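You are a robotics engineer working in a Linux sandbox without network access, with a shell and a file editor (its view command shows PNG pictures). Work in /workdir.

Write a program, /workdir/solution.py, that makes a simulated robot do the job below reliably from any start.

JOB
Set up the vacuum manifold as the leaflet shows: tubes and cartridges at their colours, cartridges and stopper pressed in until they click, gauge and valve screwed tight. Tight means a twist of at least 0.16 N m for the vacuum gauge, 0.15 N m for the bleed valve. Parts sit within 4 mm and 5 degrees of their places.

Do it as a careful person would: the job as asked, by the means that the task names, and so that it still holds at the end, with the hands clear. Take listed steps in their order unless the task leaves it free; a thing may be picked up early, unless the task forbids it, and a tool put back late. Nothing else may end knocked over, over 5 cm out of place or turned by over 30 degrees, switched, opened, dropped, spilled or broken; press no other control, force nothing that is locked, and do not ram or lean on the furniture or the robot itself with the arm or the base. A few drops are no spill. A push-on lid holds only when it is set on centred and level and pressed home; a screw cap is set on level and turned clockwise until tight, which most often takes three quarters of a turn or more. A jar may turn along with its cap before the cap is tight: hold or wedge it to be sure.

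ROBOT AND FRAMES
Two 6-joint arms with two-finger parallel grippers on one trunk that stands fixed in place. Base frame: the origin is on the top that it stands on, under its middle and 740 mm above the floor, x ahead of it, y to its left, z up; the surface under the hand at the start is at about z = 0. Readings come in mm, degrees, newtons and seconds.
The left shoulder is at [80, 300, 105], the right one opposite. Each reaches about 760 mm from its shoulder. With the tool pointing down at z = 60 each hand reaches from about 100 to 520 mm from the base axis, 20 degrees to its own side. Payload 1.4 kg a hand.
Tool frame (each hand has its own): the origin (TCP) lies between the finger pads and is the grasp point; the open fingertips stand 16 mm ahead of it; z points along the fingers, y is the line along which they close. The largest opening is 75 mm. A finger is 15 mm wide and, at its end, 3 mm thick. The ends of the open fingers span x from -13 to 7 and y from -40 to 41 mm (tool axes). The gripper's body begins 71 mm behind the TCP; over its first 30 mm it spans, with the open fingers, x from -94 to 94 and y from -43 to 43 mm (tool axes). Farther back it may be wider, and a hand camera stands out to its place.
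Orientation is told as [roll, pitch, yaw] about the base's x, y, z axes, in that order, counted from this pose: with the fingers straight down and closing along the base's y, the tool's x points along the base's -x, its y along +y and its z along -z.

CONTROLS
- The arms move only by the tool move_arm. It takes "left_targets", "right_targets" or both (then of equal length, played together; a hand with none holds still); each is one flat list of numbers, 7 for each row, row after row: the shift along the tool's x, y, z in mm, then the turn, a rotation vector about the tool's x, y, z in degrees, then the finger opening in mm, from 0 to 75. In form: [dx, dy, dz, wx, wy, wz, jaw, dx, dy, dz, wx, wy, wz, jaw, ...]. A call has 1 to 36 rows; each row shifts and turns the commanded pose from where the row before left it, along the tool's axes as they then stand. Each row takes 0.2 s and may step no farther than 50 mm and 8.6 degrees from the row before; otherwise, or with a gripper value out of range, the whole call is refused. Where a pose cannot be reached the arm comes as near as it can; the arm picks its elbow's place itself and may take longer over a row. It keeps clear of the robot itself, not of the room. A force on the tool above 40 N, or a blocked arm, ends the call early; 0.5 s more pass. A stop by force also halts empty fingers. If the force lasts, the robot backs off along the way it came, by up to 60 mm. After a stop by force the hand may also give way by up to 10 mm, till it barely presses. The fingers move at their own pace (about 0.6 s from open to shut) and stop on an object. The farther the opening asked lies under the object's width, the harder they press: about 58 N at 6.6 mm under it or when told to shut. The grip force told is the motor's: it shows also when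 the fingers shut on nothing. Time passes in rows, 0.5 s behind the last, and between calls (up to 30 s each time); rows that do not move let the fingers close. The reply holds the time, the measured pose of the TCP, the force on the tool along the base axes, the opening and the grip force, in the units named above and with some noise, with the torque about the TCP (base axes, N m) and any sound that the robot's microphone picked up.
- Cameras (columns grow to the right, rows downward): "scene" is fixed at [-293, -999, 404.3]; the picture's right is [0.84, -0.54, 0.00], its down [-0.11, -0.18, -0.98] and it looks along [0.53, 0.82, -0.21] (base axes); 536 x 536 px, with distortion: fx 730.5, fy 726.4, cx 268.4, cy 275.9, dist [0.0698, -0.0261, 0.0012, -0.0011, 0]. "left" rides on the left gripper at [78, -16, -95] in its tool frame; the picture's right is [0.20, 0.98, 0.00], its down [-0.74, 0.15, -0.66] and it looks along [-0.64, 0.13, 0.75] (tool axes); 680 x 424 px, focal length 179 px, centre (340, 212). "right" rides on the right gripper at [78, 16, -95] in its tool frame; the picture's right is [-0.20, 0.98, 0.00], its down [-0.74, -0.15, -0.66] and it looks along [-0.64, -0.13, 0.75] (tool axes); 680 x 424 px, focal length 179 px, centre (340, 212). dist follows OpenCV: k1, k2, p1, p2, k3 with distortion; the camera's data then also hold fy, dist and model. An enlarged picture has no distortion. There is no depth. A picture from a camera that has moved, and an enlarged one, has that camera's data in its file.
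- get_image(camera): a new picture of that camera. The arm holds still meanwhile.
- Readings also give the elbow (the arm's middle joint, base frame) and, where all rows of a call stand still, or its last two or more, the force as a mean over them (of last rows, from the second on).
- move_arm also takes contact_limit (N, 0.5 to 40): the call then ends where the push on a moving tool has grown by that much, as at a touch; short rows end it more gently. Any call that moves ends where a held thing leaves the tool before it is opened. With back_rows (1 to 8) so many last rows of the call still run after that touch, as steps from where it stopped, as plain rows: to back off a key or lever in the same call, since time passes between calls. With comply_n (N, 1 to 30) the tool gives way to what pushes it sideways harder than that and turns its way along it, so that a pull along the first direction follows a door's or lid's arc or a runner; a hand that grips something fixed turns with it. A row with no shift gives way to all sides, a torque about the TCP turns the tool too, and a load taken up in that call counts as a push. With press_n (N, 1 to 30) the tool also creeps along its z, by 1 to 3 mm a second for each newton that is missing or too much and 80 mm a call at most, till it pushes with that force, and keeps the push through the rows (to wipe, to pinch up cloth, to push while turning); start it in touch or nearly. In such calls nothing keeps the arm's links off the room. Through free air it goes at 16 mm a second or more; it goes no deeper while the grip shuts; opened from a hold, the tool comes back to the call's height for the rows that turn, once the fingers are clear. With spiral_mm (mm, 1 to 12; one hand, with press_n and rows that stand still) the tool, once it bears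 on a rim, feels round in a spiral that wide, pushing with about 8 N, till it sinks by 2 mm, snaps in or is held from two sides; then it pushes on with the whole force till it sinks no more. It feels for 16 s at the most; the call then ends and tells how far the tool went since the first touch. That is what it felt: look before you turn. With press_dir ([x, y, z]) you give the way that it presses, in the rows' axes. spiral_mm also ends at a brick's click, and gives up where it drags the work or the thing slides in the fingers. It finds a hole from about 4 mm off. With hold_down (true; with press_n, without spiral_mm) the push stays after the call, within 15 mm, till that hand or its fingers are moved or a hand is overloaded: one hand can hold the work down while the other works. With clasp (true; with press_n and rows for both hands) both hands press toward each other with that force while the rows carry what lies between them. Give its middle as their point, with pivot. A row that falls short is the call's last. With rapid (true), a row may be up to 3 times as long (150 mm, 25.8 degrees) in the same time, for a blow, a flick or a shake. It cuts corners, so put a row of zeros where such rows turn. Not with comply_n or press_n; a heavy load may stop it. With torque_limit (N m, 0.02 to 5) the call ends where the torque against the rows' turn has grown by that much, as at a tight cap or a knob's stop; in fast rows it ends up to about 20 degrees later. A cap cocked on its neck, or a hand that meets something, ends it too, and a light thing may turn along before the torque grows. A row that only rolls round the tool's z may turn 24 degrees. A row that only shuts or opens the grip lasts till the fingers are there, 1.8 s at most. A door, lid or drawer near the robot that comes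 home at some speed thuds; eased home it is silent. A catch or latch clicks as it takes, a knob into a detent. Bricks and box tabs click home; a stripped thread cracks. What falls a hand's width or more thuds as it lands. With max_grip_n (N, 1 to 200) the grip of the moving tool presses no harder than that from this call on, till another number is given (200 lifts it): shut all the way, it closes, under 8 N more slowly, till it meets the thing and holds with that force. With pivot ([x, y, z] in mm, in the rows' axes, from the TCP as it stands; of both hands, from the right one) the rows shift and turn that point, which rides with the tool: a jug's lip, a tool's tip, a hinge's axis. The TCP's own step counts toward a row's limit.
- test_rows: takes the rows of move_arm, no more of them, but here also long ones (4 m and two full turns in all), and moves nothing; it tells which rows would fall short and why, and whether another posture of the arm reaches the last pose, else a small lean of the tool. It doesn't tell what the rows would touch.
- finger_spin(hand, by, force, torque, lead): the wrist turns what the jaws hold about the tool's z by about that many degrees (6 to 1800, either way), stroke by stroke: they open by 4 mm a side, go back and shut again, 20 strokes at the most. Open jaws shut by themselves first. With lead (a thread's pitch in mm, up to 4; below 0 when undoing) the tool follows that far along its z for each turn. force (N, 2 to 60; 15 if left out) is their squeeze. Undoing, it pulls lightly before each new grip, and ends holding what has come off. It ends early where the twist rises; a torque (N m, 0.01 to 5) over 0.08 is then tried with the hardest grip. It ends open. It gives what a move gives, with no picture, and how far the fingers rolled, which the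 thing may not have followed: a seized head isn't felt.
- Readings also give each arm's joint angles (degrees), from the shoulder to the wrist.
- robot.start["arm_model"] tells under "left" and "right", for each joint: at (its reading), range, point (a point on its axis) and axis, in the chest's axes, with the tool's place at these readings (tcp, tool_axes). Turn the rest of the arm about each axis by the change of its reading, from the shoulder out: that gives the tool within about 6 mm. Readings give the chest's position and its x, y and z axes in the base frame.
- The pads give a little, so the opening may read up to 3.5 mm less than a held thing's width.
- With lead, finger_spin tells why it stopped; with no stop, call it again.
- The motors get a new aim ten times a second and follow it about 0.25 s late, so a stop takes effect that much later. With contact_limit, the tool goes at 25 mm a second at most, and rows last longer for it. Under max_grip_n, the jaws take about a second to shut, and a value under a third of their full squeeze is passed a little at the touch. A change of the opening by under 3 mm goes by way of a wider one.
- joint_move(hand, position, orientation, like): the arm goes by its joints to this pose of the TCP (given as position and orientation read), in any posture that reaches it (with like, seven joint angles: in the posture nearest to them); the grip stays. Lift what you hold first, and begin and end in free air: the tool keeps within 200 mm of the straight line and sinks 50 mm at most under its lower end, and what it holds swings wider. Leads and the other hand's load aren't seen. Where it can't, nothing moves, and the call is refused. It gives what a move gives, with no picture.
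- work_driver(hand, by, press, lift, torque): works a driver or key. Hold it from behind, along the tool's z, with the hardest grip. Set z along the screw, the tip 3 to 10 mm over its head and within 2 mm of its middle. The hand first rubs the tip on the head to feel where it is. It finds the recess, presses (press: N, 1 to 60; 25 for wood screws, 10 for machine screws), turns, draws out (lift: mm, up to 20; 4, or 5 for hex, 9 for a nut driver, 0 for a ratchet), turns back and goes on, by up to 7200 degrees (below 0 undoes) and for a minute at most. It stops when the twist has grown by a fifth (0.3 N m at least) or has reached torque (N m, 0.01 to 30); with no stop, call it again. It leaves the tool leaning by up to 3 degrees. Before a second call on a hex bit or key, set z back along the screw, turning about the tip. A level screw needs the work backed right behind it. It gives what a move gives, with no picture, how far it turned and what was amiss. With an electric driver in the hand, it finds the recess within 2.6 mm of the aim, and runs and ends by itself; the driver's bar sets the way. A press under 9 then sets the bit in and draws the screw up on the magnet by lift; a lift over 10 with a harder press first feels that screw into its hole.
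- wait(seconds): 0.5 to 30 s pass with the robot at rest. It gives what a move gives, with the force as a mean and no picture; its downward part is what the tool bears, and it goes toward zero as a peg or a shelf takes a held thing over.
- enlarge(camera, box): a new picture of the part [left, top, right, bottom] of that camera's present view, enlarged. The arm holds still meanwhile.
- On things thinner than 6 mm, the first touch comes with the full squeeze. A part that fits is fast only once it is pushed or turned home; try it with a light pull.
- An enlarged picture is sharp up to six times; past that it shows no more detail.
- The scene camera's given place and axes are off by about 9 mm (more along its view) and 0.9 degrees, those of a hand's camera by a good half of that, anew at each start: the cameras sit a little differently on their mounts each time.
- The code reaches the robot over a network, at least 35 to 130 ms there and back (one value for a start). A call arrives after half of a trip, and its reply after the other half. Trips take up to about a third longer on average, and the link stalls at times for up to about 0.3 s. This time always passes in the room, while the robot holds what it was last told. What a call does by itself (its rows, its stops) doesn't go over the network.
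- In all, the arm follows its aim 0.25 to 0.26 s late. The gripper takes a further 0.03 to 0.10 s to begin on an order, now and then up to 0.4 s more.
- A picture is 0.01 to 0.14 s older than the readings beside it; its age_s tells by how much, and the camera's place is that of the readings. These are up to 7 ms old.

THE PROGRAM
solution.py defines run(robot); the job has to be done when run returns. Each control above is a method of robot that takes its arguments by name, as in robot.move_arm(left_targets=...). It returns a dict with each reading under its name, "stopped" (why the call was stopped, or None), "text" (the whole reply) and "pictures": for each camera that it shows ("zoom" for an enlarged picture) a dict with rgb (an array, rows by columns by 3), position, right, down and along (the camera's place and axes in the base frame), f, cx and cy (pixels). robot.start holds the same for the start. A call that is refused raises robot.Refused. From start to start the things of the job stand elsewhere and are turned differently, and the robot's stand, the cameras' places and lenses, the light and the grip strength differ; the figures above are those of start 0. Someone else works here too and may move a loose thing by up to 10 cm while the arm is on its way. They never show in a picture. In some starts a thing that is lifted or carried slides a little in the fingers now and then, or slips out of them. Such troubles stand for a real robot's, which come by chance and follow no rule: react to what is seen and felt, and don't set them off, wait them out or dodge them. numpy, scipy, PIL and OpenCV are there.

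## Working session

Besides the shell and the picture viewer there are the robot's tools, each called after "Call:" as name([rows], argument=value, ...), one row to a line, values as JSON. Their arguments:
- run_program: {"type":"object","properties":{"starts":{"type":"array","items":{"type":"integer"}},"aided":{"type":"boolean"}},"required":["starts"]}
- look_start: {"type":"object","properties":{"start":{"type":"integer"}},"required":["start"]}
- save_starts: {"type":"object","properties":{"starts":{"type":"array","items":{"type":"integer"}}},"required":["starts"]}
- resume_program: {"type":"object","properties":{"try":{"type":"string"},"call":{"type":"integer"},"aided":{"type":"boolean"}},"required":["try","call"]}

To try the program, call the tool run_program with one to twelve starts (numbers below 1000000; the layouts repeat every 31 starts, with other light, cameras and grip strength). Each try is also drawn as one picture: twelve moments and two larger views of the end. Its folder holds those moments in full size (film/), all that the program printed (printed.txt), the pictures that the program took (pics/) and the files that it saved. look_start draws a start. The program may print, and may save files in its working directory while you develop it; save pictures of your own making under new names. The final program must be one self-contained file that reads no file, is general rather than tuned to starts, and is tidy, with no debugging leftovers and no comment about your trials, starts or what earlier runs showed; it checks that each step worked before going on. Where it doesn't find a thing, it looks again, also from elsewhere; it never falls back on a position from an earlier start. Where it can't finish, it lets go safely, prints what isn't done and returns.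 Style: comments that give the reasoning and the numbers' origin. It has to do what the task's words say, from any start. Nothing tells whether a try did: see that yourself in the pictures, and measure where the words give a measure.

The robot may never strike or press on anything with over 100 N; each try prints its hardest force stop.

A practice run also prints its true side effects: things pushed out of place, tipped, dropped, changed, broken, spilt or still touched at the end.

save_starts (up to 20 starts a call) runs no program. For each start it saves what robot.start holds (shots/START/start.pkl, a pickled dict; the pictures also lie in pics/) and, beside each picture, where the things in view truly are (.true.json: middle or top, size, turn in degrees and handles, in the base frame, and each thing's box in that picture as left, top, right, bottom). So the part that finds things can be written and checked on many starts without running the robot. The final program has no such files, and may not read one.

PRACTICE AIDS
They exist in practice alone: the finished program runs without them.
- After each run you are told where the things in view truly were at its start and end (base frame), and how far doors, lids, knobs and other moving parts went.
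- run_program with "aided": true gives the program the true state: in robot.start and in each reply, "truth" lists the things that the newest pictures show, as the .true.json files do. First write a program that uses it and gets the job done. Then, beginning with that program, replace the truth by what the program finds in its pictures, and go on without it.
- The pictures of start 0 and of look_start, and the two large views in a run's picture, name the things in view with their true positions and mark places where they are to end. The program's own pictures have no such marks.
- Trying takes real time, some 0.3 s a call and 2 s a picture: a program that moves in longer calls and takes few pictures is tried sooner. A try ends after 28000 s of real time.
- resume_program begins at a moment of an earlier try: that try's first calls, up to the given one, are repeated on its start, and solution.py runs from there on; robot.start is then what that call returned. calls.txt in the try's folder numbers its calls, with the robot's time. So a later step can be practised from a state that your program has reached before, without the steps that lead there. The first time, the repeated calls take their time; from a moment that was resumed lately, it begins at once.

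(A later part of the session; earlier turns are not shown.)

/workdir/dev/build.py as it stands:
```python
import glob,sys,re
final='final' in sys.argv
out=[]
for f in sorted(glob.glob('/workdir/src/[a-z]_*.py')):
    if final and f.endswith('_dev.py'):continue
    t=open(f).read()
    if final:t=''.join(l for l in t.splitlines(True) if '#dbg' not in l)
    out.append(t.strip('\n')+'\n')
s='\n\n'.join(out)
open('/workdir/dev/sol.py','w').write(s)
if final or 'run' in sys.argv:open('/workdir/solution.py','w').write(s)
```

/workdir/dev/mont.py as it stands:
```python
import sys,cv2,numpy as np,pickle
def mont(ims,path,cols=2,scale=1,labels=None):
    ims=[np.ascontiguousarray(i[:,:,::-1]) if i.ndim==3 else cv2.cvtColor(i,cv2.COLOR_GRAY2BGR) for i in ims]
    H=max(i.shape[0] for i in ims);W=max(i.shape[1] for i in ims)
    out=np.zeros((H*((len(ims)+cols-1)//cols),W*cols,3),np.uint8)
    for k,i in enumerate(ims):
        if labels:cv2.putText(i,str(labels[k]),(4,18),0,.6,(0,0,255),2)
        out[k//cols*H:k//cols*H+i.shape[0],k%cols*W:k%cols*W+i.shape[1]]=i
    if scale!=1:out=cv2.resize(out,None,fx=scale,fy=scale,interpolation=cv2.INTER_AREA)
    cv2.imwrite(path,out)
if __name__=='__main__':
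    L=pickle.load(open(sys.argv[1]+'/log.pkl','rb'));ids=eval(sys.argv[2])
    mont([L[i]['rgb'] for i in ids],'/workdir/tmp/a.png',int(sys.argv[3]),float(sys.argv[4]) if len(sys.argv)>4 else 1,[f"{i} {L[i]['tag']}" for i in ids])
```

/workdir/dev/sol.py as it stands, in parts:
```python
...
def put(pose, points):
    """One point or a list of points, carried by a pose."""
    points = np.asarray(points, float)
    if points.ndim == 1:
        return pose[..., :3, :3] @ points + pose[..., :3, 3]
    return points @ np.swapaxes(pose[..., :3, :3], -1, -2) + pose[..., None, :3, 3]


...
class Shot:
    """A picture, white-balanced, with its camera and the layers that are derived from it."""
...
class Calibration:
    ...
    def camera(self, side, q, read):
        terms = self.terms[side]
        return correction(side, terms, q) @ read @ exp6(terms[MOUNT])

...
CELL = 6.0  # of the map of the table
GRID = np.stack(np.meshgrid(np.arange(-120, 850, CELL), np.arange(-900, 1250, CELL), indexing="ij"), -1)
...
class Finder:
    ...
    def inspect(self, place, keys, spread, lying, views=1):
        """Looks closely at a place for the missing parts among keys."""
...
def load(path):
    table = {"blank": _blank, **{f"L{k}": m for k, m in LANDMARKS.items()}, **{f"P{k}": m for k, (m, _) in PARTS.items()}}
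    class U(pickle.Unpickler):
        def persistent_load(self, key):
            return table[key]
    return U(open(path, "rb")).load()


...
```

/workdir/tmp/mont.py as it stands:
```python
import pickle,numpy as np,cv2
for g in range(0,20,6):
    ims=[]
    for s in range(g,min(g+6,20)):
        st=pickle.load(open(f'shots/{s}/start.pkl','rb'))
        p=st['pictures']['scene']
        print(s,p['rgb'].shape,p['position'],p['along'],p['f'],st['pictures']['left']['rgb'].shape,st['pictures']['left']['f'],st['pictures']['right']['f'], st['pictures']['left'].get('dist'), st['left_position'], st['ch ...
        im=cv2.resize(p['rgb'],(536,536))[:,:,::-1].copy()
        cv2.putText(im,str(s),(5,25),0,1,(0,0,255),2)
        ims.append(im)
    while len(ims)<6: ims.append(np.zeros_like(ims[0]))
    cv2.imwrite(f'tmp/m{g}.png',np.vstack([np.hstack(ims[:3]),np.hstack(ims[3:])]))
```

```bash
cd /workdir; cat src/g_find.py src/h_job.py src/y_dev.py src/z_dev.py
```

```text
# ---------------------------------------------------------------------------------------------
# Finding things

LANDMARKS = {"lid": lid_model(), "rack": rack_model(), "stand": stand_model(), "block": block_model(),
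             "tank": tank_model()}
# What the job needs besides: (kind, colour) -> model, count.
PARTS = {**{("tube", c): (tube_model(c), 1) for c in COLOURS},
         **{("cartridge", c): (cartridge_model(c), 1) for c in COLOURS},
         ("gauge", None): (gauge_model(), 1), ("valve", None): (valve_model(), 1),
         ("stopcock", None): (stopcock_model(), 5), ("stopper", None): (stopper_model(), 1)}
# Postures from which a hand looks over the table: drawn in and high, the wrist turned to one side
# or the other so that the camera looks down. Those turned farthest toward a wall come last.
LOOKOUTS = {1: [(-17, -25, 86, 82, 58, 104), (6, -17, 76, 79, 152, -102), (41, -30, 107, 83, 141, -106),
                (30, -20, 92, 82, 54, 95), (-45, -36, 95, 82, 57, 106), (-30, -22, 92, 81, 140, -104),
                (-75, -25, 102, 80, 56, 104)],
            -1: [(-3, -10, 89, 82, 51, 80), (20, -26, 100, 82, 141, -104), (46, -29, 115, 82, 131, -108),
                 (30, -20, 92, 82, 54, 95), (-25, -22, 92, 81, 140, -104), (-56, -23, 96, 83, 56, 107)]}
TILES = [(0, 0, 360, 224), (320, 0, 680, 224), (0, 200, 360, 424), (320, 200, 680, 424)]


def bounds(model, pose):
    points = np.vstack(model.pieces)
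    return put(pose, corners(points.min(0), points.max(0)))


def poses_from_marks(model, shot):
    """Upright poses at which most of the model's row of marks meets patches of their paint."""
    spots = np.array([spot for spot, _ in model.marks], float)
    paints = [[paint] if paint else COLOURS for _, paint in model.marks]
    patches = {}
    for paint in {p for options in paints for p in options}:
        uv, area = shot.blobs(paint, 3)
        points = shot.on_plane(uv, spots[0, 2])
        size = area * (put(inv(shot.cam), points)[:, 2] / shot.f) ** 2
        keep = (size < (70 if paint == "black" else 700)) & (norm(points - shot.cam[:3, 3], axis=1) < 900)
        patches[paint] = points[keep & ~shot.sample(shot.robot, uv)][:80]
    found = [np.vstack([patches[p] for p in options]) for options in paints]
    poses = []
    for i, j in itertools.permutations(range(len(spots)), 2):
        span = spots[j, 0] - spots[i, 0]
        if span > 60:
            ratio = norm(found[j] - found[i][:, None], axis=2) / span
            for a, b in np.argwhere(abs(ratio - 1) < 0.09):
                a, b = found[i][a], found[j][b]
                pose = slide((a + b) / 2) @ turn(Z, heading(b - a)) @ slide(-(spots[i] + spots[j]) / 2)
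                misses = vec(*[norm(f - p, axis=1).min(initial=99) for f, p in zip(found, put(pose, spots))])
                if (misses < 9).sum() >= 4:
                    poses.append((np.minimum(misses, 12).sum(), pose))
    distinct = []
    for _, pose in sorted(poses, key=lambda p: p[0]):
        if all(max(distance(pose, other)) > 15 for other in distinct):
            distinct.append(pose)
    return distinct[:4]


def fit_landmark(model, shot, pose, slack):
    """Fit of a large thing that may be slack mm from where it is expected."""
    scale = shot.f / norm(pose[:3, 3] - shot.cam[:3, 3])
    spread = sigmas(12, 12, 12, 2, 2, 3)
    starts = [pose]
    if slack > 3:
        towards = unit(shot.cam[:3, 3] - pose[:3, 3])
        guesses = [slide(towards * d * slack) @ pose @ turn(Z, a) for d in (0, -0.6, 0.6) for a in (0, -2.5, 2.5)]
        starts = [p for _, p in sorted((shifted(model, shot, g, slack * scale, 3) for g in guesses),
                                       key=lambda t: -t[0])[:3]]
    return max((refine(model, [shot], start, start, spread) for start in starts), key=lambda f: f.good)


def rest_axes(model, pose):
    """Frame at a lying part's middle, with x along it and z up."""
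    middle, axis = put(pose, (0, 0, model.length / 2)), pose[:3, 2]
    return slide(middle) @ turn(Z, heading(axis) if abs(axis[2]) < 0.9 else 0)


def fit_part(model, shot, guesses, slack, loose=1.0):
    """Best fit among the guesses of a slim part at rest, with the share of its paints that show."""
    scale = shot.f / put(inv(shot.cam), guesses[0][:3, 3])[2]
    tries = sorted((shifted(model, shot, g, slack * scale) + (g,) for g in guesses), key=lambda t: -t[0])
    fits = []
    for _, start, guess in tries[:3]:
        middle, eye = put(start, (0, 0, model.length / 2)), shot.cam[:3, 3]
        rise = put(guess, (0, 0, model.length / 2))[2] - middle[2]
        standing = abs(guess[2, 2]) > 0.9
        if not standing or eye[2] - middle[2] > 0.6 * norm(eye - middle):  # back to its height, along the sight line
            start = slide((eye - middle) * rise / (eye - middle)[2]) @ start
        spread = sigmas(5, 5, 0.7, 0.7, 0.7, 10) if standing else sigmas(5, 5, 0.7 * loose, 5, 0.7 * loose, 8)
        fit = refine(model, [shot], start, start, spread, rest_axes(model, start), (10, 8, 6, 4, 3, 2, 2))
        fit.paint = float(paint_score(model, shot, fit.pose)) if model.paints else 1.0
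        fits.append(fit)
    return max(fits, key=lambda f: f.good + 0.5 * f.paint)


def convincing(fit):
    return fit.count > 30 and fit.good > 0.55 and fit.paint > 0.5 and fit.good + 0.5 * fit.paint > 1.03


class Finder:
    """Keeps the room's things up to date from the hands' pictures."""

    def __init__(self, arms, room, calibration):
        self.arms, self.room, self.calibration = arms, room, calibration
        self.overview = []  # the wide pictures of the last survey

    # Large things

    def register(self, thing, z):
        thing.landmark = self.calibration.landmark(thing.pose, z)
        thing.pose = self.calibration.places[thing.landmark]

    def recalibrate(self, shots=()):
        """Solves anew. Whatever stands in a landmark moves along with it."""
        errors = self.calibration.solve()
        for thing in self.room.things:
            if thing.landmark is not None:
                self.relocate(thing, self.calibration.places[thing.landmark])
        for shot in shots:
            shot.cam = self.calibration.camera(shot.side, shot.q, shot.read)
        return errors

    def relocate(self, thing, pose):
        motion, thing.pose = pose @ inv(thing.pose), pose
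        for other in self.room.things:
            if other.seat is thing and other.landmark is None:
                self.relocate(other, motion @ other.pose)

    def screen(self, shot, *subjects):
        """Lets all things but the subjects hide what is behind them in a picture."""
        back, middle = inv(shot.cam), vec(0, 0, 0)
        for thing in self.room.things:
            uv = shot.project(bounds(thing.model, thing.pose))
            if thing not in subjects and (uv.max(0) > 0).all() and (uv.min(0) < shot.size).all():
                shot.screens += [planes @ inv(back @ thing.pose) for planes in thing.model.solids
                                 if (planes @ (*put(inv(back @ thing.pose), middle), 1)).max() > 2]
        return shot

    def in_view(self, arm, points):
        """The share of the points that the hand's camera has in view, past its own fingers."""
        uv, ahead = arm.pixels(points)
        screens = [hull(piece) for piece in hand_pieces(arm.width)]
        return (ahead & (uv > 0).all(1) & (uv < (680, 424)).all(1)
                & ~hidden(put(inv(arm.tool), points), arm.eye[:3, 3], screens, -1.0)).mean()

    def sight(self, arm, thing, slack):
        """Fits a large thing in a new picture. Returns the picture and the fit, or None."""
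        shot = self.screen(arm.zoom(bounds(thing.model, thing.pose), slack + 4), thing)
        fit = fit_landmark(thing.model, shot, thing.pose, slack)
        self.show(thing.name, thing.model, shot, fit)  #dbg
        enough = fit.count > 0.25 * sum(map(len, thing.model.points))
        return (shot, fit) if enough and fit.good > (0.6 if thing.kind in ("stand", "tank") else 0.75) else None

    def spot_landmarks(self, arm, shots):
        """Looks for the large things that are still missing, and measures the known ones in view."""
        for kind, model in LANDMARKS.items():
            thing = self.room.one(kind)
            if thing is not None:
                near = norm(thing.pose[:2, 3] - arm.tool[:2, 3]) < 560
                seen = near and self.in_view(arm, put(thing.pose, np.vstack(model.points)[::9])) > 0.55
                sightings = sum(s[0] == arm.side for s in self.calibration.sightings)
                seen = seen and self.sight(arm, thing, 28 if sightings < 3 else 14)
                if seen:
                    self.calibration.add(seen[0], thing.landmark, seen[1])
                    self.recalibrate(shots)
            elif kind != "tank":
                rough = [fit_landmark(model, shot, pose, 10) for shot in shots for pose in poses_from_marks(model, shot)]
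                for fit in sorted((f for f in rough if f.good > 0.6), key=lambda f: -f.good)[:2]:
                    thing = Thing(kind, model, fit.pose)
                    seen = self.sight(arm, thing, 4)
                    if seen and seen[1].pose[2, 2] > 0.99 and abs(seen[1].pose[2, 3]) < 28:
                        self.room.things.append(thing)
                        self.register(thing, 0.0)
                        self.calibration.add(seen[0], thing.landmark, seen[1])
                        self.recalibrate(shots)
                        break

    def tank_guesses(self, shots):
        """Places where the pictures agree on a rectangle of faint edges at the height of the tank's rim."""
        step = 2.5
        grid = np.stack(np.meshgrid(np.arange(100, 620, step), np.arange(-500, 900, step), [TANK_TOP],
                                    indexing="ij"), -1)[:, :, 0]
        points = grid.reshape(-1, 3)
        total, views = np.zeros((2, len(points))), np.zeros(len(points))
        known = [put(t.pose, p) for t in self.room.things for p in t.model.pieces]
        for shot in shots:
            uv = shot.project(points)
            seen = np.flatnonzero(shot.inside(uv, 3) & (put(inv(shot.cam), points)[:, 2] > 20)
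                                  & (norm(points - shot.cam[:3, 3], axis=1) < 2.4 * (shot.cam[2, 3] - TANK_TOP)))
            seen = seen[~shot.sample(shot.robot | silhouette(shot, known, 3), uv[seen])]
            maps, (u, v) = shot.edge_maps("rgb", 1, 0.022), np.rint(uv[seen]).astype(int).T
            for k, axis in enumerate((X, Y)):
                along = shot.project(points[seen] + axis) - uv[seen]
                direction = np.rint(np.arctan2(-along[:, 0], along[:, 1]) * 8 / np.pi).astype(int) % 8
                total[k, seen] += maps[direction, v, u]
            views[seen] += 1
            shot.cache.clear()
        evidence = (total / (views + 1)).reshape((2,) + grid.shape[:2]).astype("f")
        guesses = []
        for yaw in range(-114, -65, 2):
            score = 0
            for k, (a, b) in enumerate((((110, 0, 0), (0, 40, 0)), ((0, 50, 0), (100, 0, 0)))):
                for s in (1, -1):
                    spots = put(turn(Z, yaw), s * vec(*a) + np.linspace(-1, 1, 30)[:, None] * b)
                    kernel = np.zeros((101, 101), "f")
                    np.add.at(kernel, tuple((np.rint(spots[:, :2] / step).astype(int) + 50).T), 1 / 30)
                    score = score + np.sqrt(np.maximum(cv2.filter2D(evidence[k], -1, kernel,
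                                                                    borderType=cv2.BORDER_CONSTANT), 0))
            guesses.append((score.max(), upright(*grid.reshape(-1, 3)[score.argmax(), :2], 0, yaw)))
        return [pose for _, pose in sorted(guesses, key=lambda g: -g[0])]

    def find_tank(self):
        model, tried = LANDMARKS["tank"], []
        for guess in self.tank_guesses(self.overview):
            if len(tried) == 3 or any(distance(guess, other)[0] < 15 for other in tried):
                continue
            tried.append(guess)
            arm, shots = min(self.arms, key=lambda a: abs(guess[1, 3] - arm_base(a.side)[1])), []
            for _ in range(3):
                self.look_at(arm, put(guess, np.vstack(model.points)[::16]), 300, [s.cam[:3, 3] for s in shots])
                shots.append(self.screen(arm.zoom(bounds(model, guess), 10)))
                self.spot_landmarks(arm, shots[:0])
            self.recalibrate(shots)
            fit = refine(model, shots, guess, guess, sigmas(6, 6, 0.5, 0.1, 0.1, 3), reaches=(12, 9, 6, 4, 3, 2, 2))
            for shot in shots:  #dbg
                self.show("tank", model, shot, fit)  #dbg
            if fit.good > 0.5:
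                self.room.things.append(Thing("tank", model, levelled(fit.pose, 0)))
                return

    # Looking around

    def look_at(self, arm, points, reach, avoid=()):
        """Takes the camera to about reach mm from the points, with them in view, away from earlier places."""
        middle = points.mean(0)
        r = arm.random.uniform(-1, 1, (6, 4000))
        rays = unit(np.c_[r[0], r[1], -0.45 - 0.6 * abs(r[2])])
        aims = unit(np.c_[1.0 * r[3], -0.68 + 0.33 * r[4], np.ones(4000)])  # above the fingers in the picture
        spins = Rotation.from_rotvec(rays * np.pi * r[5, :, None]) * Rotation.from_rotvec(
            unit(np.cross(aims, rays)) * np.radians(angle_between(aims, rays))[:, None])
        ranges = reach * arm.random.uniform(0.8, 2.2, 4000)
        cameras = frame(spins.as_matrix(), middle - rays * ranges[:, None])
        q = inverse(arm.side, cameras @ inv(arm.eye))
        score = -ranges / reach - 0.8 * rays[:, 2] - norm((q - arm.q) * JOINT_REACH, axis=1) / 2000
        for place in avoid:
            score += np.minimum(angle_between(place - middle, -rays), 35) / 25
        order = np.flatnonzero(margin(q) > 6)
        order = order[np.argsort(-score[order])][:150]
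        load = None if arm.held is None else put(arm.grip, shell(arm.held.model))
        if len(order):
            order = order[arm.clearance(cameras[order] @ inv(arm.eye), arm.width, load) > ROOMY + 5]
        screens = [hull(put(inv(arm.eye), piece)) for piece in hand_pieces(arm.width)]
        solids = [planes @ inv(t.pose) for t in self.room.things if t.landmark is not None for planes in t.model.solids]
        for k in order[:40]:
            local = put(inv(cameras[k]), points)
            seen = (abs(local[:, :2]) < local[:, 2:] * (1.8, 1.12)).all(1) & ~hidden(local, np.zeros(3), screens, -3.0)
            score[k] += 5 * (seen & ~hidden(points, cameras[k, :3, 3], solids, 2.0)).mean()
        for k in sorted(order[:40], key=lambda k: -score[k])[:3]:
            try:
                return arm.travel(q[k])
            except Trouble:
                continue
        raise Trouble("no place to look from")

    def survey(self):
        """Looks over the whole table with both hands. Returns the enlarged pictures."""
        self.overview, tiles = [], []
        for turn_number in range(max(map(len, LOOKOUTS.values()))):
            for arm in self.arms:
                for q in LOOKOUTS[arm.side][turn_number:turn_number + 1]:
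                    q = vec(*q)
                    if arm.held is not None or arm.clearance(forward(arm.side, q[None]), 0)[0] < ROOMY:
                        continue
                    arm.jaw = 0.0
                    try:
                        arm.travel(q)
                    except Trouble:
                        continue
                    wide = arm.picture()
                    wide.robot = arm.robot_mask(wide)
                    bare = wide.mask("table") & ~wide.robot
                    shots = [arm.picture(box) for box in TILES if bare[box[1]:box[3], box[0]:box[2]].mean() > 0.06]
                    for shot in shots:
                        shot.robot = arm.robot_mask(shot)
                    self.spot_landmarks(arm, [wide] + shots)
                    self.overview.append(wide)
                    tiles += shots
                    for shot in shots:
                        shot.cache.clear()
            if turn_number >= 1 and self.calibration.sightings:
                self.recalibrate(self.overview + tiles)
                self.room.chart(self.overview)
        return tiles

    # Small things

    def missing(self):
        return [key for key, (_, count) in PARTS.items() if len(self.room.of_kind(*key)) < count]

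    def holes(self, kind):
        """Where parts of a kind can stand before they are used: (fixture, pose, depth)."""
        stand, block = self.room.one("stand"), self.room.one("block")
        if kind in ("tube", "cartridge"):
            return [(stand, stand.pose @ slide(x, 24 if kind == "tube" else -24, STAND_FLOOR), STAND_TOP - STAND_FLOOR)
                    for x in STAND_HOLES] if stand else []
        if block is None:
            return []
        if kind in ("gauge", "valve"):
            return [(block, block.pose @ slide(x, y, BLOCK_TOP - 10), 10.0) for x, y in block.model.holes]
        return [(block, block.pose @ slide(x, y, BLOCK_TOP - 19), 19.0) for (x, y, _), _ in block.model.marks]

    def support(self, point):
        """Height of what lies under a point."""
        for kind, top in (("block", BLOCK_TOP), ("stand", STAND_TOP), ("lid", LID_TOP), ("rack", RACK_TOP)):
            for thing in self.room.of_kind(kind):
                if (abs(put(inv(thing.pose), point))[:2] < thing.model.bulk[0][1][:2]).all():
                    return thing.pose[2, 3] + top
        return 0.0

    def seeds(self, shots):
        """Patches of the missing parts' paints that no known thing explains: [paint, place, views]."""
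        paints = {paint for key in self.missing() for paint, _ in PARTS[key][0].seeds}
        known = [put(t.pose, p) for t in self.room.things if t.kind not in ("block", "stand", "tank")
                 for p in t.model.pieces]
        fixtures = [put(t.pose, t.model.pieces[0]) for t in self.room.things if t.kind in ("block", "stand")]
        seeds = []
        for shot in shots:
            explained = shot.robot | silhouette(shot, known, 3)
            ground = (shot.mask("table") | silhouette(shot, fixtures, 2)).astype("f")
            ground = cv2.blur(ground, (int(shot.f / 6),) * 2)
            for paint in paints:
                for uv, area in zip(*shot.blobs(paint, 8)):
                    place = shot.on_plane(uv, 12)
                    place = shot.on_plane(uv, 12 + self.support(shot.on_plane(uv, 32)))
                    size = area * (put(inv(shot.cam), place)[2] / shot.f) ** 2
                    if (50 < size < (4500 if paint == "black" else 1900) and not shot.sample(explained, uv)
                            and shot.sample(ground, uv) > 0.4 and norm(place - shot.cam[:3, 3]) < 2.2 * shot.cam[2, 3]
                            and (self.room.walls[:, :2] @ place[:2] + self.room.walls[:, 2]).max() < 0):
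                        same = [s for s in seeds if s[0] == paint and norm(s[1] - place) < 17]
                        if same:
                            same[0][1] += (place - same[0][1]) / (same[0][2] + 1)
                            same[0][2] += 1
                        else:
                            seeds.append([paint, place, 1])
            shot.cache.clear()
        return sorted(seeds, key=lambda s: -s[2])

    def identify(self, shot, key, place=None):
        """Seeks a part in a picture: standing in a hole, or lying near the place. Returns it or None."""
        model, found = PARTS[key][0], []
        for fixture, pose, depth in self.holes(key[0]):
            if shot.sees(put(pose, [(0, 0, model.length * 0.7)]), 10)[0] and (
                    paint_score(model, shot, pose) > 0.3 if model.paints else True):
                found.append((fit_part(model, shot, [pose], 4), fixture, depth))
        if place is not None:
            paint, z = model.seeds[0]
            uv, area = shot.blobs(paint, 0.15 * (shot.f / 30) ** 2 / 9)
            gaps = norm(shot.on_plane(uv, place[2]) - place, axis=1)
            for k in [k for k in np.argsort(-area) if gaps[k] < 30][:2]:
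                guesses = []
                for rest in model.rests:
                    spot = put(rest, (0, 0, z))
                    at = shot.on_plane(uv[k], spot[2] + self.support(shot.on_plane(uv[k], place[2])))
                    yaws = np.arange(0, 360, 12 if abs(rest[2, 2]) < 0.9 else 360)
                    guesses += list(slide(at) @ turn(Z, yaws) @ slide(-spot) @ rest)
                guesses = np.array(guesses)
                if model.paints:
                    guesses = guesses[np.argsort(-paint_score(model, shot, guesses))[:14]]
                found.append((fit_part(model, shot, guesses, 9, loose=2), None, 0.0))
        for fit, fixture, depth in sorted(found, key=lambda f: -f[0].good - 0.5 * f[0].paint)[:1]:
            self.show(f"{key}", model, shot, fit)  #dbg
            middle = put(fit.pose, (0, 0, model.length / 2))
            if convincing(fit) and all(norm(put(t.pose, (0, 0, model.length / 2)) - middle) > 10
                                       for t in self.room.of_kind(key[0])):
                thing = Thing(key[0], model, fit.pose, key[1])
                thing.seat, thing.depth = fixture, depth
                return thing
        return None

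    def inspect(self, place, keys, spread, lying, views=1):
        """Looks closely at a place for the missing parts among keys."""
        free = [a for a in self.arms if a.held is None] or self.arms
        arm, before = min(free, key=lambda a: norm(place - arm_base(a.side))), []
        points = place + corners((-spread, -spread, 0), (spread, spread, 15))
        for _ in range(views):
            if not set(keys) & set(self.missing()):
                return
            eye = (arm.tool @ arm.eye)[:3, 3]
            if before or self.in_view(arm, points) < 1 or norm(eye - place) > min(330, 1.3 * eye[2]):
                try:
                    self.look_at(arm, points, 200, before)
                except Trouble:
                    return
            shot = arm.zoom(points, 5)
            before.append(shot.cam[:3, 3])
            for key in keys:
                thing = self.identify(shot, key, place if lying else None) if key in self.missing() else None
                if thing is not None:
                    self.room.things.append(thing)
                    if lying:
                        return

    def find_parts(self, shots, views):
        """Looks into the fixtures' holes, then at each patch that could be a missing part."""
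        for kinds, height in ((("tube",), 80), (("cartridge",), 55), (("gauge", "valve"), 30)):
            holes = [pose[:3, 3] + height * Z for _, pose, _ in self.holes(kinds[0])]
            keys = [key for key in PARTS if key[0] in kinds]
            for group in (holes[:3], holes[3:]):
                if group:
                    self.inspect(np.mean(group, 0), keys, 62, False, views)
        for paint, place, count in self.seeds(shots):
            keys = [key for key in self.missing() if PARTS[key][0].seeds[0][0] == paint]
            taken = bulk_distance(place[None], np.zeros(1), [b for t in self.room.things if t.kind not in LANDMARKS
                                                             for b in t.bulk()])[0] < 4
            print("seed", paint, place.round(), count, "taken" if taken else "", len(keys))  #dbg
            if keys and not taken and min(norm(place - arm_base(a.side)) for a in self.arms) < 740:
                self.inspect(place, keys[::-1], 60, True, views)

    def find_all(self):
        """Surveys the table until everything is found, each time from more sides."""
        for views in (1, 2, 3):
            tiles = self.survey()
            if self.room.one("tank") is None and self.calibration.sightings:
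                self.find_tank()
            self.find_parts(tiles, views)
            self.recalibrate(self.overview)
            self.room.chart(self.overview)
            if not self.missing() and all(self.room.one(kind) for kind in LANDMARKS):
                return
            print("missing", self.missing(), [k for k in LANDMARKS if not self.room.one(k)])  #dbg
            return  #dbg
class Job:
    def __init__(self, robot):
        self.room, self.calibration = Room(), Calibration()
        self.arms = [Arm(robot, name, self.room, self.calibration) for name in ("left", "right")]
        self.arms[0].other, self.arms[1].other = self.arms[1], self.arms[0]
        self.finder = Finder(self.arms, self.room, self.calibration)

    def prepare(self):
        """Draws the arms in, measures the cameras on their mounts and finds everything."""
        for arm in self.arms:
            arm.jaw = 75.0
            arm.travel(PARK)
            for change in (0, 25, -25):
                if change:
                    arm.travel(PARK + (0, 0, 0, -12, change, change))
                if arm.find_fingers():
                    break
        self.finder.find_all()
import pickle, time, os, sys
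np.set_printoptions(precision=1, suppress=True, linewidth=200)
DEV = {"n": 0, "calls": 0, "t0": time.process_time(), "shots": [], "verbose": False}


def _log(self, shot, picture):
    DEV["n"] += 1
    shot.number = DEV["n"]
    os.makedirs("log", exist_ok=True)
    meta = {k: v for k, v in picture.items() if k != "rgb"}
    pickle.dump(dict(meta=meta, side=shot.side, q=shot.q, cam=shot.cam, gains=shot.gains, screens=shot.screens, eye=self.eye, tool=self.tool,
                     width=self.width, other=self.other.q, png=cv2.imencode(".png", picture["rgb"])[1]), open(f"log/{shot.number:04d}.pkl", "wb"))


def _note(self, reply, options):
    DEV["last"] = reply
    if reply["stopped"] or DEV["verbose"] or "reach" in reply["text"]:
        keep = [l for l in reply["text"].split("\n") if not l.startswith(("left_", "right_", "chest", "time"))]
        print(f"   [{reply['time']:.0f}s {self.name} {options}] F", self.force, "w", self.width, " | ".join(keep)[:400])


def _show(self, name, model, shot, fit):
    im = np.ascontiguousarray(shot.rgb[..., ::-1])
    points, uv, normals = outline(model, shot, fit.pose)
    if len(points):
        e, g = snap(shot.layer(model.layer), uv, normals, 2)
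        for p, a, b in zip(uv, e, g):
            cv2.circle(im, tuple((p * 16).round().astype(int).tolist()), 14, (0, 255, 0) if abs(a) < 1 and b > model.faint else (0, 0, 255), -1, cv2.LINE_AA, 4)
    text = f"{shot.number} {name} g{fit.good:.2f} n{fit.count} p{getattr(fit, 'paint', 0):.2f}"
    cv2.putText(im, text, (4, 20), 0, .7, (0, 255, 255), 2)
    os.makedirs("fit", exist_ok=True)
    cv2.imwrite(f"fit/{shot.number:04d}_{''.join(c for c in name if c.isalnum())}.jpg", im)
    print("  fit", text, fit.pose[:3, 3])


Arm.log, Arm.note, Finder.show = _log, _note, _show


class Counted:
    def __init__(self, robot):
        self.robot, self.start, self.Refused = robot, robot.start, robot.Refused

    def __getattr__(self, name):
        def call(**kw):
            DEV["calls"] += 1
            return getattr(self.robot, name)(**kw)
        return call


def dump(job, name):
    robots = [a.robot for a in job.arms]
    for a in job.arms:
        a.robot = None
    for s in job.finder.overview:
        s.cache.clear()
    import copyreg, io
    class P(pickle.Pickler):
        def reducer_override(self, o):
            if type(o).__name__ in CLASSES and not isinstance(o, type):
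                return (str, (type(o).__name__,), None) if False else (_blank, (type(o).__name__,), o.__dict__)
            return NotImplemented
        def persistent_id(self, o):
            return "blank" if o is _blank else MODELS.get(id(o))
    with open(f"{name}.pkl", "wb") as f:
        P(f).dump((job, DEV["calls"], DEV["n"]))
    for a, r in zip(job.arms, robots):
        a.robot = r
    print(f"CHECKPOINT {name} call {DEV['calls']} cpu {time.process_time() - DEV['t0']:.0f}")


def _blank(name):
    return object.__new__(globals()[name])


CLASSES = ("Job", "Arm", "Finder", "Room", "Thing", "Calibration", "Shot", "Fit", "Model")
MODELS = {**{id(m): f"L{k}" for k, m in LANDMARKS.items()}, **{id(m): f"P{k}" for k, (m, _) in PARTS.items()}}


def load(path):
    table = {"blank": _blank, **{f"L{k}": m for k, m in LANDMARKS.items()}, **{f"P{k}": m for k, (m, _) in PARTS.items()}}
    class U(pickle.Unpickler):
        def persistent_load(self, key):
            return table[key]
    return U(open(path, "rb")).load()
def run(robot):
    job = Job(Counted(robot))
    try:
        job.prepare()
    finally:
        for t in job.room.things:
            c = put(t.pose, (0, 0, getattr(t.model, "length", 0) / 2))
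            print("THING", t.name, c, "yaw", round(heading(t.pose[:3, 0]), 1), "axis", t.pose[:3, 2].round(2).tolist())
        for s in (1, -1):
            x = job.calibration.terms[s]
            print("TERMS", x[:6], x[6:10].round(2).tolist(), x[10:13], np.degrees(x[13:15]).round(2).tolist(), x[15:18], np.degrees(x[18:]))
        if job.calibration.sightings:
            print("ERR", job.calibration.solve())
        for a in job.arms:
            print("TIP", log6(a.tip)[:3], np.degrees(log6(a.tip)[3:]))
        dump(job, "found")
```

```bash
cd /workdir; cat runs/012_start10/printed.txt | cut -c1-220 | head -190; ls runs/012_start10 runs/012_start10/film
```

```text
left fingers 0.92 [2.9 0.3 6.5]
right fingers 0.93 [-1.6  0.2 -2.8]
  fit 6 block g0.92 n379 p0.00 [ 267.5 -179.7  -12.6]
  fit 11 stand g0.82 n321 p0.00 [ 432.  -177.5    2.7]
  fit 12 block g0.93 n308 p0.00 [ 266.6 -176.6    2.9]
  fit 25 lid g1.00 n586 p0.00 [448.9 508.8   0.4]
  fit 26 rack g0.90 n634 p0.00 [232.7 436.3  -0.2]
  fit 27 stand g0.80 n440 p0.00 [ 433.2 -175.2    2.4]
  fit 33 stand g0.86 n592 p0.00 [ 444.2 -160.3   18.8]
  fit 38 stand g0.91 n629 p0.00 [ 428.4 -180.     8.5]
  fit 39 block g0.94 n462 p0.00 [ 263.6 -184.4    0.9]
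  fit 44 rack g0.52 n397 p0.00 [227.6 431.9   2.2]
  fit 49 lid g1.00 n524 p0.00 [434.3 510.9  -2.2]
  fit 50 stand g0.77 n391 p0.00 [ 423.8 -178.1    1.4]
  fit 63 stand g0.76 n629 p0.00 [ 426.9 -184.9   -0.8]
  fit 64 block g0.97 n378 p0.00 [ 262.2 -186.5    0.8]
  fit 69 lid g0.99 n547 p0.00 [434.4 510.1   0.4]
  fit 70 rack g0.98 n385 p0.00 [222.5 430.4  -0.2]
  fit 72 lid g1.00 n586 p0.00 [436.2 508.1  -1.3]
  fit 73 rack g0.88 n408 p0.00 [223.9 431.1  -0.9]
  fit 74 stand g0.78 n601 p0.00 [ 421.9 -180.     0.1]
  fit 76 stand g0.78 n456 p0.00 [ 422.5 -181.7    0.9]
  fit 77 block g0.90 n453 p0.00 [ 261.6 -186.3    0.5]
  fit 79 stand g0.83 n629 p0.00 [ 422.8 -180.4    1. ]
  fit 80 block g0.95 n290 p0.00 [ 261.6 -186.3    0.6]
  fit 71 tank g0.56 n1272 p0.00 [321.5 102.1  -2.9]
  fit 75 tank g0.56 n1272 p0.00 [321.5 102.1  -2.9]
  fit 78 tank g0.56 n1272 p0.00 [321.5 102.1  -2.9]
  fit 82 ('tube', 'red') g0.74 n259 p0.50 [ 446.3 -178.1    4.2]
  fit 83 ('cartridge', 'red') g0.70 n244 p0.45 [ 398.5 -138.9    4.5]
  fit 83 ('cartridge', 'yellow') g0.70 n244 p0.45 [ 398.5 -138.9    4.5]
  fit 83 ('cartridge', 'green') g0.70 n244 p0.45 [ 398.5 -138.9    4.5]
  fit 83 ('cartridge', 'blue') g0.70 n244 p0.50 [ 398.5 -138.9    4.5]
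  fit 83 ('cartridge', 'purple') g0.70 n244 p0.45 [ 398.5 -138.9    4.5]
  fit 84 ('cartridge', 'red') g0.73 n257 p0.72 [ 402.3 -225.9    4.9]
  fit 84 ('cartridge', 'yellow') g0.73 n257 p0.50 [ 402.3 -225.9    4.9]
  fit 84 ('cartridge', 'green') g0.73 n257 p0.50 [ 402.3 -225.9    4.9]
  fit 84 ('cartridge', 'blue') g0.67 n278 p0.80 [ 398.5 -138.6    4.4]
  fit 84 ('cartridge', 'purple') g0.73 n257 p0.50 [ 402.3 -225.9    4.9]
  fit 85 ('gauge', None) g0.74 n292 p1.00 [ 287.9 -142.2   13.2]
  fit 85 ('valve', None) g0.46 n141 p1.00 [ 283.6 -233.9   14.1]
seed white [224. 114.  12.] 9  1
  fit 86 ('stopcock', None) g0.91 n237 p0.80 [198.5 123.5   5.5]
seed black [390. -95.  49.] 8  1
  fit 87 ('stopper', None) g0.17 n177 p0.50 [401.1 -58.3  43.9]
seed yellow [345. -74.  12.] 8  3
  fit 88 ('valve', None) g0.19 n296 p0.32 [366.7 -78.2  12.2]
  fit 88 ('cartridge', 'yellow') g0.78 n325 p1.00 [ 348.5 -135.     7. ]
seed purple [ 347. -191.   12.] 7  2
  fit 89 ('cartridge', 'purple') g0.78 n317 p0.97 [ 344.6 -251.6    7.4]
seed white [344. -56.  12.] 7 taken 1
seed black [ 504. -377.   12.] 7  1
   [144s right {}] F [-4.   3.   9.2] w 0.1 right joints allow a turn about the tool's z of: [60.0, -40.0] | stops so far: 1, the hardest at 48 N | stopped in row 3 (right hand): the force on the tool passed its limit at
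  fit 90 ('stopper', None) g0.45 n172 p1.00 [ 544.5 -374.1    7.6]
seed white [ 521. -230.   12.] 6  1
  fit 91 ('stopcock', None) g0.89 n213 p1.00 [ 511.  -206.4    5.2]
seed white [ 348. -176.   12.] 6 taken 1
seed white [ 346. -103.   12.] 6 taken 1
seed green [ 352. -308.   12.] 6  2
  fit 92 ('cartridge', 'green') g0.72 n313 p1.00 [ 387.2 -353.1    5.8]
seed black [ 357. -295.   12.] 5  1
  fit 93 ('stopper', None) g0.52 n169 p0.00 [ 370.7 -330.5    8.1]
seed black [ 513. -206.   12.] 5  1
  fit 94 ('stopper', None) g0.33 n174 p0.03 [ 515.3 -201.6    7.4]
seed black [ 393. -178.   49.] 5  1
  fit 95 ('stopper', None) g0.24 n177 p0.33 [ 380.4 -192.1   44.4]
seed black [300. -60.  12.] 5  1
seed black [236. -50.  12.] 5  1
  fit 97 ('stopper', None) g0.46 n170 p0.12 [250.3 -25.8   8.4]
seed white [ 345. -223.   12.] 5 taken 1
seed white [253. -52.  12.] 5  1
  fit 98 ('stopcock', None) g0.89 n231 p0.82 [225.4 -63.6   7.5]
seed black [ 477. -624.   12.] 5  1
  fit 99 ('stopper', None) g0.42 n175 p0.28 [ 477.7 -675.9    7.9]
seed black [ 162. -269.   12.] 4  1
  fit 100 ('stopper', None) g0.32 n171 p0.12 [ 196.2 -281.3    7.6]
seed black [229. 128.  12.] 4 taken 1
seed white [ 157. -283.   12.] 4  1
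  fit 101 ('stopcock', None) g0.84 n210 p1.00 [ 128.  -283.7    6.3]
seed yellow [ 285. -236.   37.] 4  2
  fit 102 ('valve', None) g0.52 n230 p0.98 [ 285.8 -229.7   14. ]
  fit 102 ('tube', 'yellow') g0.49 n263 p0.95 [ 294.6 -306.8   33.1]
seed black [ 495. -545.   12.] 4  1
seed black [ 499. -464.   12.] 4  1
seed white [ 444. -343.   12.] 4  1
  fit 105 ('stopcock', None) g0.81 n223 p1.00 [ 429.4 -362.4    5. ]
seed white [ 371. -332.   12.] 4 taken 0
seed black [ 291. -216.   37.] 3  1
  fit 106 ('stopper', None) g0.48 n148 p1.00 [ 310.3 -201.4    7.8]
seed black [ 484. -155.   12.] 3  1
seed black [258. -38.  12.] 3  1
  fit 108 ('stopper', None) g0.28 n174 p0.50 [219.  -71.5   7.7]
seed black [533. 280.  12.] 3  1
  fit 109 ('stopper', None) g0.45 n177 p0.12 [513.5 278.7   7.8]
seed white [ 450. -232.   49.] 3  0
seed white [ 342. -295.   12.] 3 taken 0
seed white [ 511. -207.   12.] 3 taken 0
seed white [273.   9.  12.] 3  0
seed black [ 503. -697.   12.] 3  1
seed black [ 519. -603.   12.] 3  1
  fit 111 ('stopper', None) g0.37 n170 p0.95 [ 519.7 -631.3    8. ]
seed black [ 521. -508.   12.] 3  1
seed black [ 395. -485.   12.] 3  1
seed black [ 523. -413.   12.] 3  1
  fit 114 ('stopper', None) g0.26 n173 p0.07 [ 518.3 -432.2    7.7]
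seed white [ 491. -600.   12.] 3  0
seed black [ 224. -639.   12.] 3  1
  fit 115 ('stopper', None) g0.41 n168 p0.45 [ 193.8 -649.9    7.8]
seed black [728. 326.  12.] 3  1
  fit 116 ('stopper', None) g0.28 n154 p0.12 [727.2 289.1   7.5]
seed black [ 397. -268.   49.] 3  1
  fit 117 ('stopper', None) g0.14 n176 p0.25 [ 372.7 -246.6   44.1]
seed black [217. 127.  12.] 2  1
  fit 118 ('stopper', None) g0.32 n179 p0.53 [201.9 127.2   7.4]
seed white [ 450. -186.   49.] 2  0
seed white [99. -2. 12.] 2  0
seed white [328. 204.  12.] 2  0
seed black [268. -60.  12.] 2 taken 1
seed white [366.  27.  12.] 2  0
seed black [ 482. -101.   12.] 2  1
  fit 119 ('stopper', None) g0.39 n172 p0.33 [ 520.7 -150.9    7.8]
seed white [ 491. -178.   12.] 2  0
seed black [ 402. -543.   12.] 2  1
seed red [ 213. -661.   12.] 2  1
  fit 121 ('tube', 'red') g0.20 n264 p0.95 [ 259.8 -725.5    7.6]
seed black [ 317. -863.   12.] 2  1
seed black [ 325. -724.   12.] 2  1
   [283s right {}] F [ 9.  -2.8  2.3] w 0.1 right joints allow a turn about the tool's z of: [180.0, -60.0] | stops so far: 2, the hardest at 48 N | stopped in row 15 (right hand): the force on the tool passed its limit 
  fit 123 ('stopper', None) g0.30 n164 p0.68 [ 352.6 -719.8    8.1]
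seed white [ 493. -507.   12.] 2  0
seed purple [ 482. -217.   12.] 2  1
seed black [ 491. -188.   12.] 2  1
seed green [ 480. -165.   12.] 2  1
seed black [ 481. -129.   12.] 2  1
  fit 127 ('stopper', None) g0.40 n173 p0.90 [ 507.1 -140.3    7.9]
seed white [ 501. -436.   12.] 2  0
seed green [485. -42.  12.] 2  1
  fit 128 ('tube', 'green') g0.29 n269 p0.90 [ 512.7 -114.7    8.7]
seed white [ 501. -534.   12.] 2  0
seed white [  45. -185.   12.] 2  0
seed white [274. 193.  12.] 2  0
seed black [437. -57.  12.] 2  1
seed white [104.  74.  12.] 2  0
seed white [ 78. 104.  12.] 2  0
seed white [380. 119.  12.] 2  0
seed white [ 491. -417.   12.] 2  0
seed purple [ 477. -193.   12.] 1  1
seed blue [ 462. -252.   49.] 1  1
seed red [ 480. -245.   12.] 1  1
seed black [ 489. -267.   12.] 1  1
seed black [ 487. -214.   12.] 1  1
  fit 134 ('stopper', None) g0.25 n175 p0.05 [ 519.5 -243.8    7.7]
seed black [452. -75.  12.] 1  1
  fit 135 ('stopper', None) g0.22 n65 p0.76 [ 424.7 -103.6   44.5]
seed black [  84. -211.   12.] 1  1
  fit 136 ('stopper', None) g0.33 n164 p0.33 [  81.  -244.7    8. ]
seed white [ 386. -248.   49.] 1  0
seed white [371. -71.  12.] 1  0
seed white [298. -70.  12.] 1  0
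seed green [ 474. -141.   12.] 1  1
seed black [ 319. -135.   12.] 1  1
  fit 138 ('stopper', None) g0.38 n170 p0.62 [ 278.2 -130.7   32.1]
seed purple [ 475. -127.   12.] 1  1
seed blue [ 480. -231.   12.] 1  1
seed red [ 477. -179.   12.] 1  1
seed white [391. 243.  12.] 1  0
seed white [390. 200.  12.] 1  0
seed white [382.  50.  12.] 1  0
seed white [ 490. -121.   12.] 1  0
seed green [474. -74.  12.] 1  1
seed white [ 195. -270.   12.] 1  0
seed white [ 477. -689.   12.] 1  0
seed black [ 550. -678.   12.] 1  1
  fit 143 ('stopper', None) g0.42 n177 p0.35 [ 543.9 -677.7    7.7]
seed black [ 335. -437.   12.] 1  1
seed black [ 280. -447.   12.] 1  1
seed black [146. 676.  12.] 1  1
seed black [555. 278.  12.] 1  1
  fit 147 ('stopper', None) g0.33 n175 p0.00 [575.6 281.9   7.7]
seed blue [ 490. -330.   12.] 1  1
seed red [ 487. -277.   12.] 1  1
seed black [ 496. -250.   12.] 1  1
  fit 150 ('stopper', None) g0.15 n171 p0.55 [ 526.8 -224.6    8.1]
seed black [ 441. -207.   49.] 1  1
  fit 151 ('stopper', None) g0.20 n171 p0.23 [ 434.  -232.9   44.4]
seed black [ 499. -305.   12.] 1  1
  fit 152 ('stopper', None) g0.38 n169 p0.90 [ 527.7 -314.7    7.9]
seed black [ 443. -249.   49.] 1  1
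seed black [ 469. -369.   12.] 1  1
  fit 154 ('stopper', None) g0.26 n178 p0.17 [ 424.5 -347.7    8. ]
runs/012_start10:
calls.txt
film
film.png
fit
found.pkl
log
pics
printed.txt
solution.py

runs/012_start10/film:
00_0s.png
01_31s.png
02_55s.png
03_85s.png
04_123s.png
05_145s.png
06_186s.png
07_226s.png
08_290s.png
09_361s.png
10_427s.png
11_515s.png
```

```bash
cd /workdir; cat > dev/off.py <<'EOF'
import sys; sys.path.insert(0,'/workdir/dev')
import sol
from sol import *
from mont import mont
import pickle,glob
def getshot(run,n,job=None):
    d=pickle.load(open(f'{run}/log/{n:04d}.pkl','rb'))
    p=dict(d['meta']); p['rgb']=cv2.imdecode(d['png'],1)
    s=Shot(p,d['gains']); s.side,s.q,s.cam,s.screens,s.number=d['side'],d['q'],d['cam'],list(d['screens']),n
    s.d=d
    if job is not None: s.cam=job.calibration.camera(s.side,s.q,s.read)
    return s
def hmap(job,path,extra=None):
    r=job.room
    im=cv2.applyColorMap(np.clip(r.heights*255/200,0,255).astype('u1'),cv2.COLORMAP_JET)
    im[(r.heights==0)&~r.floor]=(40,40,40); im[(r.heights==0)&r.floor]=(200,200,200)
    k=4
    im=cv2.resize(im,None,fx=k,fy=k,interpolation=cv2.INTER_NEAREST)
    def px(p): return (int((p[1]-GRID[0,0,1])/CELL*k),int((p[0]-GRID[0,0,0])/CELL*k))
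    for t in r.things:
        for pc in t.model.pieces:
            pts=np.array([px(p) for p in put(t.pose,pc)],'i'); cv2.polylines(im,[cv2.convexHull(pts)],True,(0,120,0),1)
    for p in extra or []: cv2.circle(im,px(p),4,(255,0,255),-1)
    im=np.ascontiguousarray(im[::-1,::-1]); cv2.imwrite(path,im)
EOF
python3 dev/build.py; cat > /tmp/a.py <<'EOF'
import sys; sys.path.insert(0,'/workdir/dev')
from off import *
run='/workdir/runs/012_start10'
job,c,n=load(run+'/found.pkl')
hmap(job,'/tmp/h.png')
for n in list(range(84,93))+list(range(119,125)):
    s=getshot(run,n); print(n,s.side,s.d['tool'][:3,3],s.d['tool'][:3,2].round(2).tolist(),s.q,s.cam[:3,3])
EOF
python3 /tmp/a.py
```

```text
84 -1 [ 397.9 -285.   170.8] [0.27, -0.01, -0.96] [ 5.7 11.1 80.8 69.7 92.9  1.3] [ 298.2 -273.6  239.2]
85 -1 [ 314.6 -245.6  102. ] [0.17, 0.45, -0.88] [-11.5  -4.9 122.6  55.4  63.3  68.2] [ 296.6 -218.7  218.6]
86 1 [229.  106.1  94. ] [0.29, -0.14, -0.95] [ 58.2  -9.2 121.   52.7 100.5 -33.6] [188.7 202.9 171.4]
87 -1 [ 427.5 -113.6  150. ] [0.16, -0.07, -0.98] [ 26.3  22.4  71.3  75.8  99.  112.2] [424.2 -31.2 237.6]
88 -1 [ 427.5 -113.6  150. ] [0.16, -0.07, -0.98] [ 26.3  22.4  71.3  75.8  99.  112.2] [424.1 -31.2 237.6]
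89 -1 [ 404.4 -279.1   85.1] [0.29, 0.29, -0.91] [-11.    5.1 115.1  43.   71.3  90.4] [ 400.5 -239.1  198.7]
90 -1 [ 406.4 -367.9   53.5] [0.18, -0.19, -0.96] [-12.    7.  113.8  42.6 100.3 100.9] [ 435.5 -288.5  139.2]
91 -1 [ 495.4 -327.    74.2] [0.69, 0.4, -0.6] [-19.9  17.5 119.7   0.1  53.   83.8] [ 428.8 -299.   171.5]
92 -1 [ 313.8 -372.4  102.5] [0.41, -0.16, -0.9] [-24.5 -26.7 135.4  42.2  89.8 100.3] [ 328.9 -304.2  200.3]
119 -1 [ 456.6 -121.6  124.3] [0.62, -0.15, -0.77] [ 30.7   7.2 105.2  32.8 117.2 106. ] [408.2 -31.4 187.4]
120 -1 [ 427.7 -557.2  125.5] [0.1, -0.37, -0.92] [-22.4  31.6  67.5  63.  109.3 -48.6] [ 341.2 -539.2  208.5]
121 -1 [ 250.1 -638.7  102.5] [-0.22, -0.18, -0.96] [-46.5  30.3  74.1  73.  108.9 -52.8] [ 193.4 -612.8  206.2]
122 -1 [ 228.  -824.8  162.4] [0.45, -0.51, -0.73] [-71.4  32.3  61.4  42.9  75.4 -57.3] [ 125.2 -764.8  183.3]
123 -1 [ 390.3 -662.3   94.5] [-0.39, -0.72, -0.57] [-26.9  53.9  55.3  67.1 147.5 -55.1] [ 361.7 -596.7  191.7]
124 -1 [ 547.6 -196.7  121.8] [0.37, 0.38, -0.85] [ 4.5 37.7 60.4 53.8 70.1 37.2] [ 453.8 -181.6  197. ]
```

View /tmp/h.png

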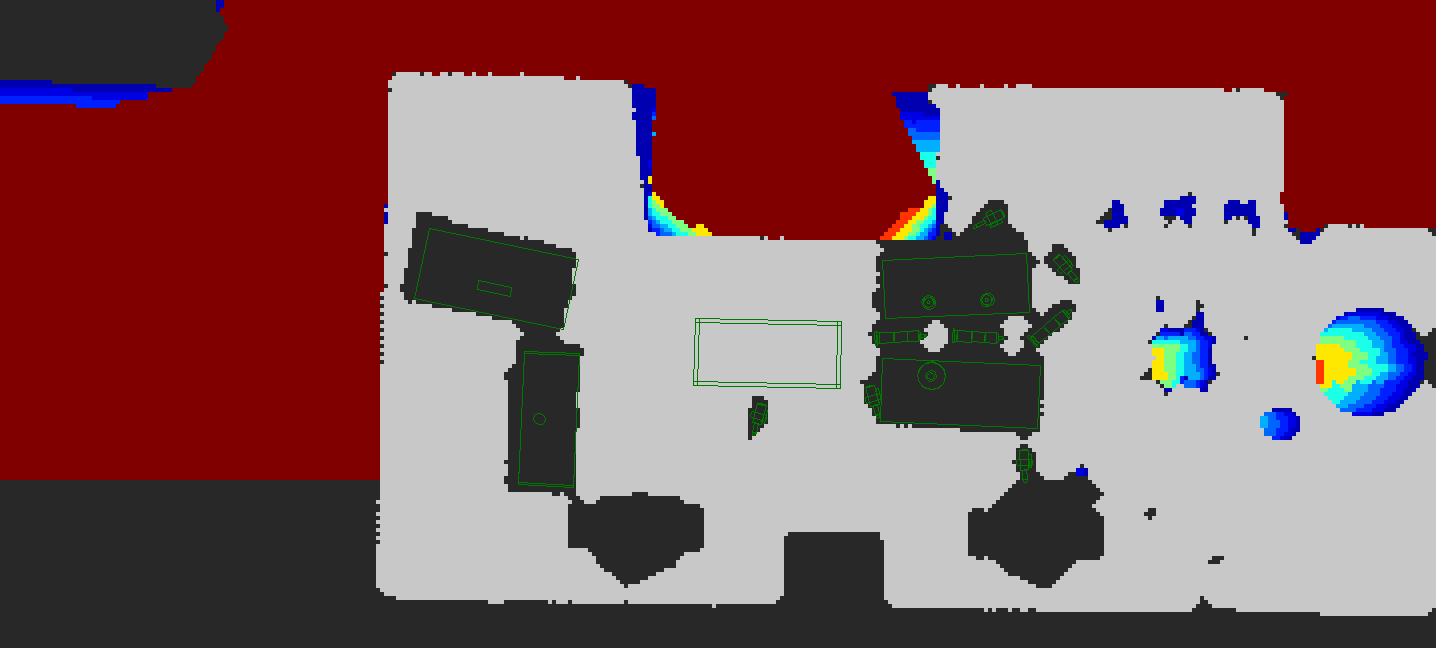

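```bash
cd /workdir; cat > /tmp/a.py <<'EOF'
import sys; sys.path.insert(0,'/workdir/dev')
from off import *
run='/workdir/runs/012_start10'
ims=[];lab=[]
for n in (7,13,28,34,40,45,51,57,58,59,81,82):
    s=getshot(run,n); ims.append(s.rgb); lab.append(f'{n} {s.side} f{s.f:.0f}'); print(n,s.f,s.rgb.shape)
import inspect; print(inspect.getsource(mont))
mont(ims,'/tmp/m.png',3,0.8,lab)
EOF
python3 /tmp/a.py
```

```text
7 179.3 (424, 680, 3)
13 179.3 (424, 680, 3)
28 179.3 (424, 680, 3)
34 179.3 (424, 680, 3)
40 179.3 (424, 680, 3)
45 179.3 (424, 680, 3)
51 179.3 (424, 680, 3)
57 338.6 (424, 680, 3)
58 179.3 (424, 680, 3)
59 338.6 (424, 680, 3)
81 354.3 (424, 680, 3)
82 387.0 (424, 680, 3)
def mont(ims,path,cols=2,scale=1,labels=None):
    ims=[np.ascontiguousarray(i[:,:,::-1]) if i.ndim==3 else cv2.cvtColor(i,cv2.COLOR_GRAY2BGR) for i in ims]
    H=max(i.shape[0] for i in ims);W=max(i.shape[1] for i in ims)
    out=np.zeros((H*((len(ims)+cols-1)//cols),W*cols,3),np.uint8)
    for k,i in enumerate(ims):
        if labels:cv2.putText(i,str(labels[k]),(4,18),0,.6,(0,0,255),2)
        out[k//cols*H:k//cols*H+i.shape[0],k%cols*W:k%cols*W+i.shape[1]]=i
    if scale!=1:out=cv2.resize(out,None,fx=scale,fy=scale,interpolation=cv2.INTER_AREA)
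    cv2.imwrite(path,out)
```

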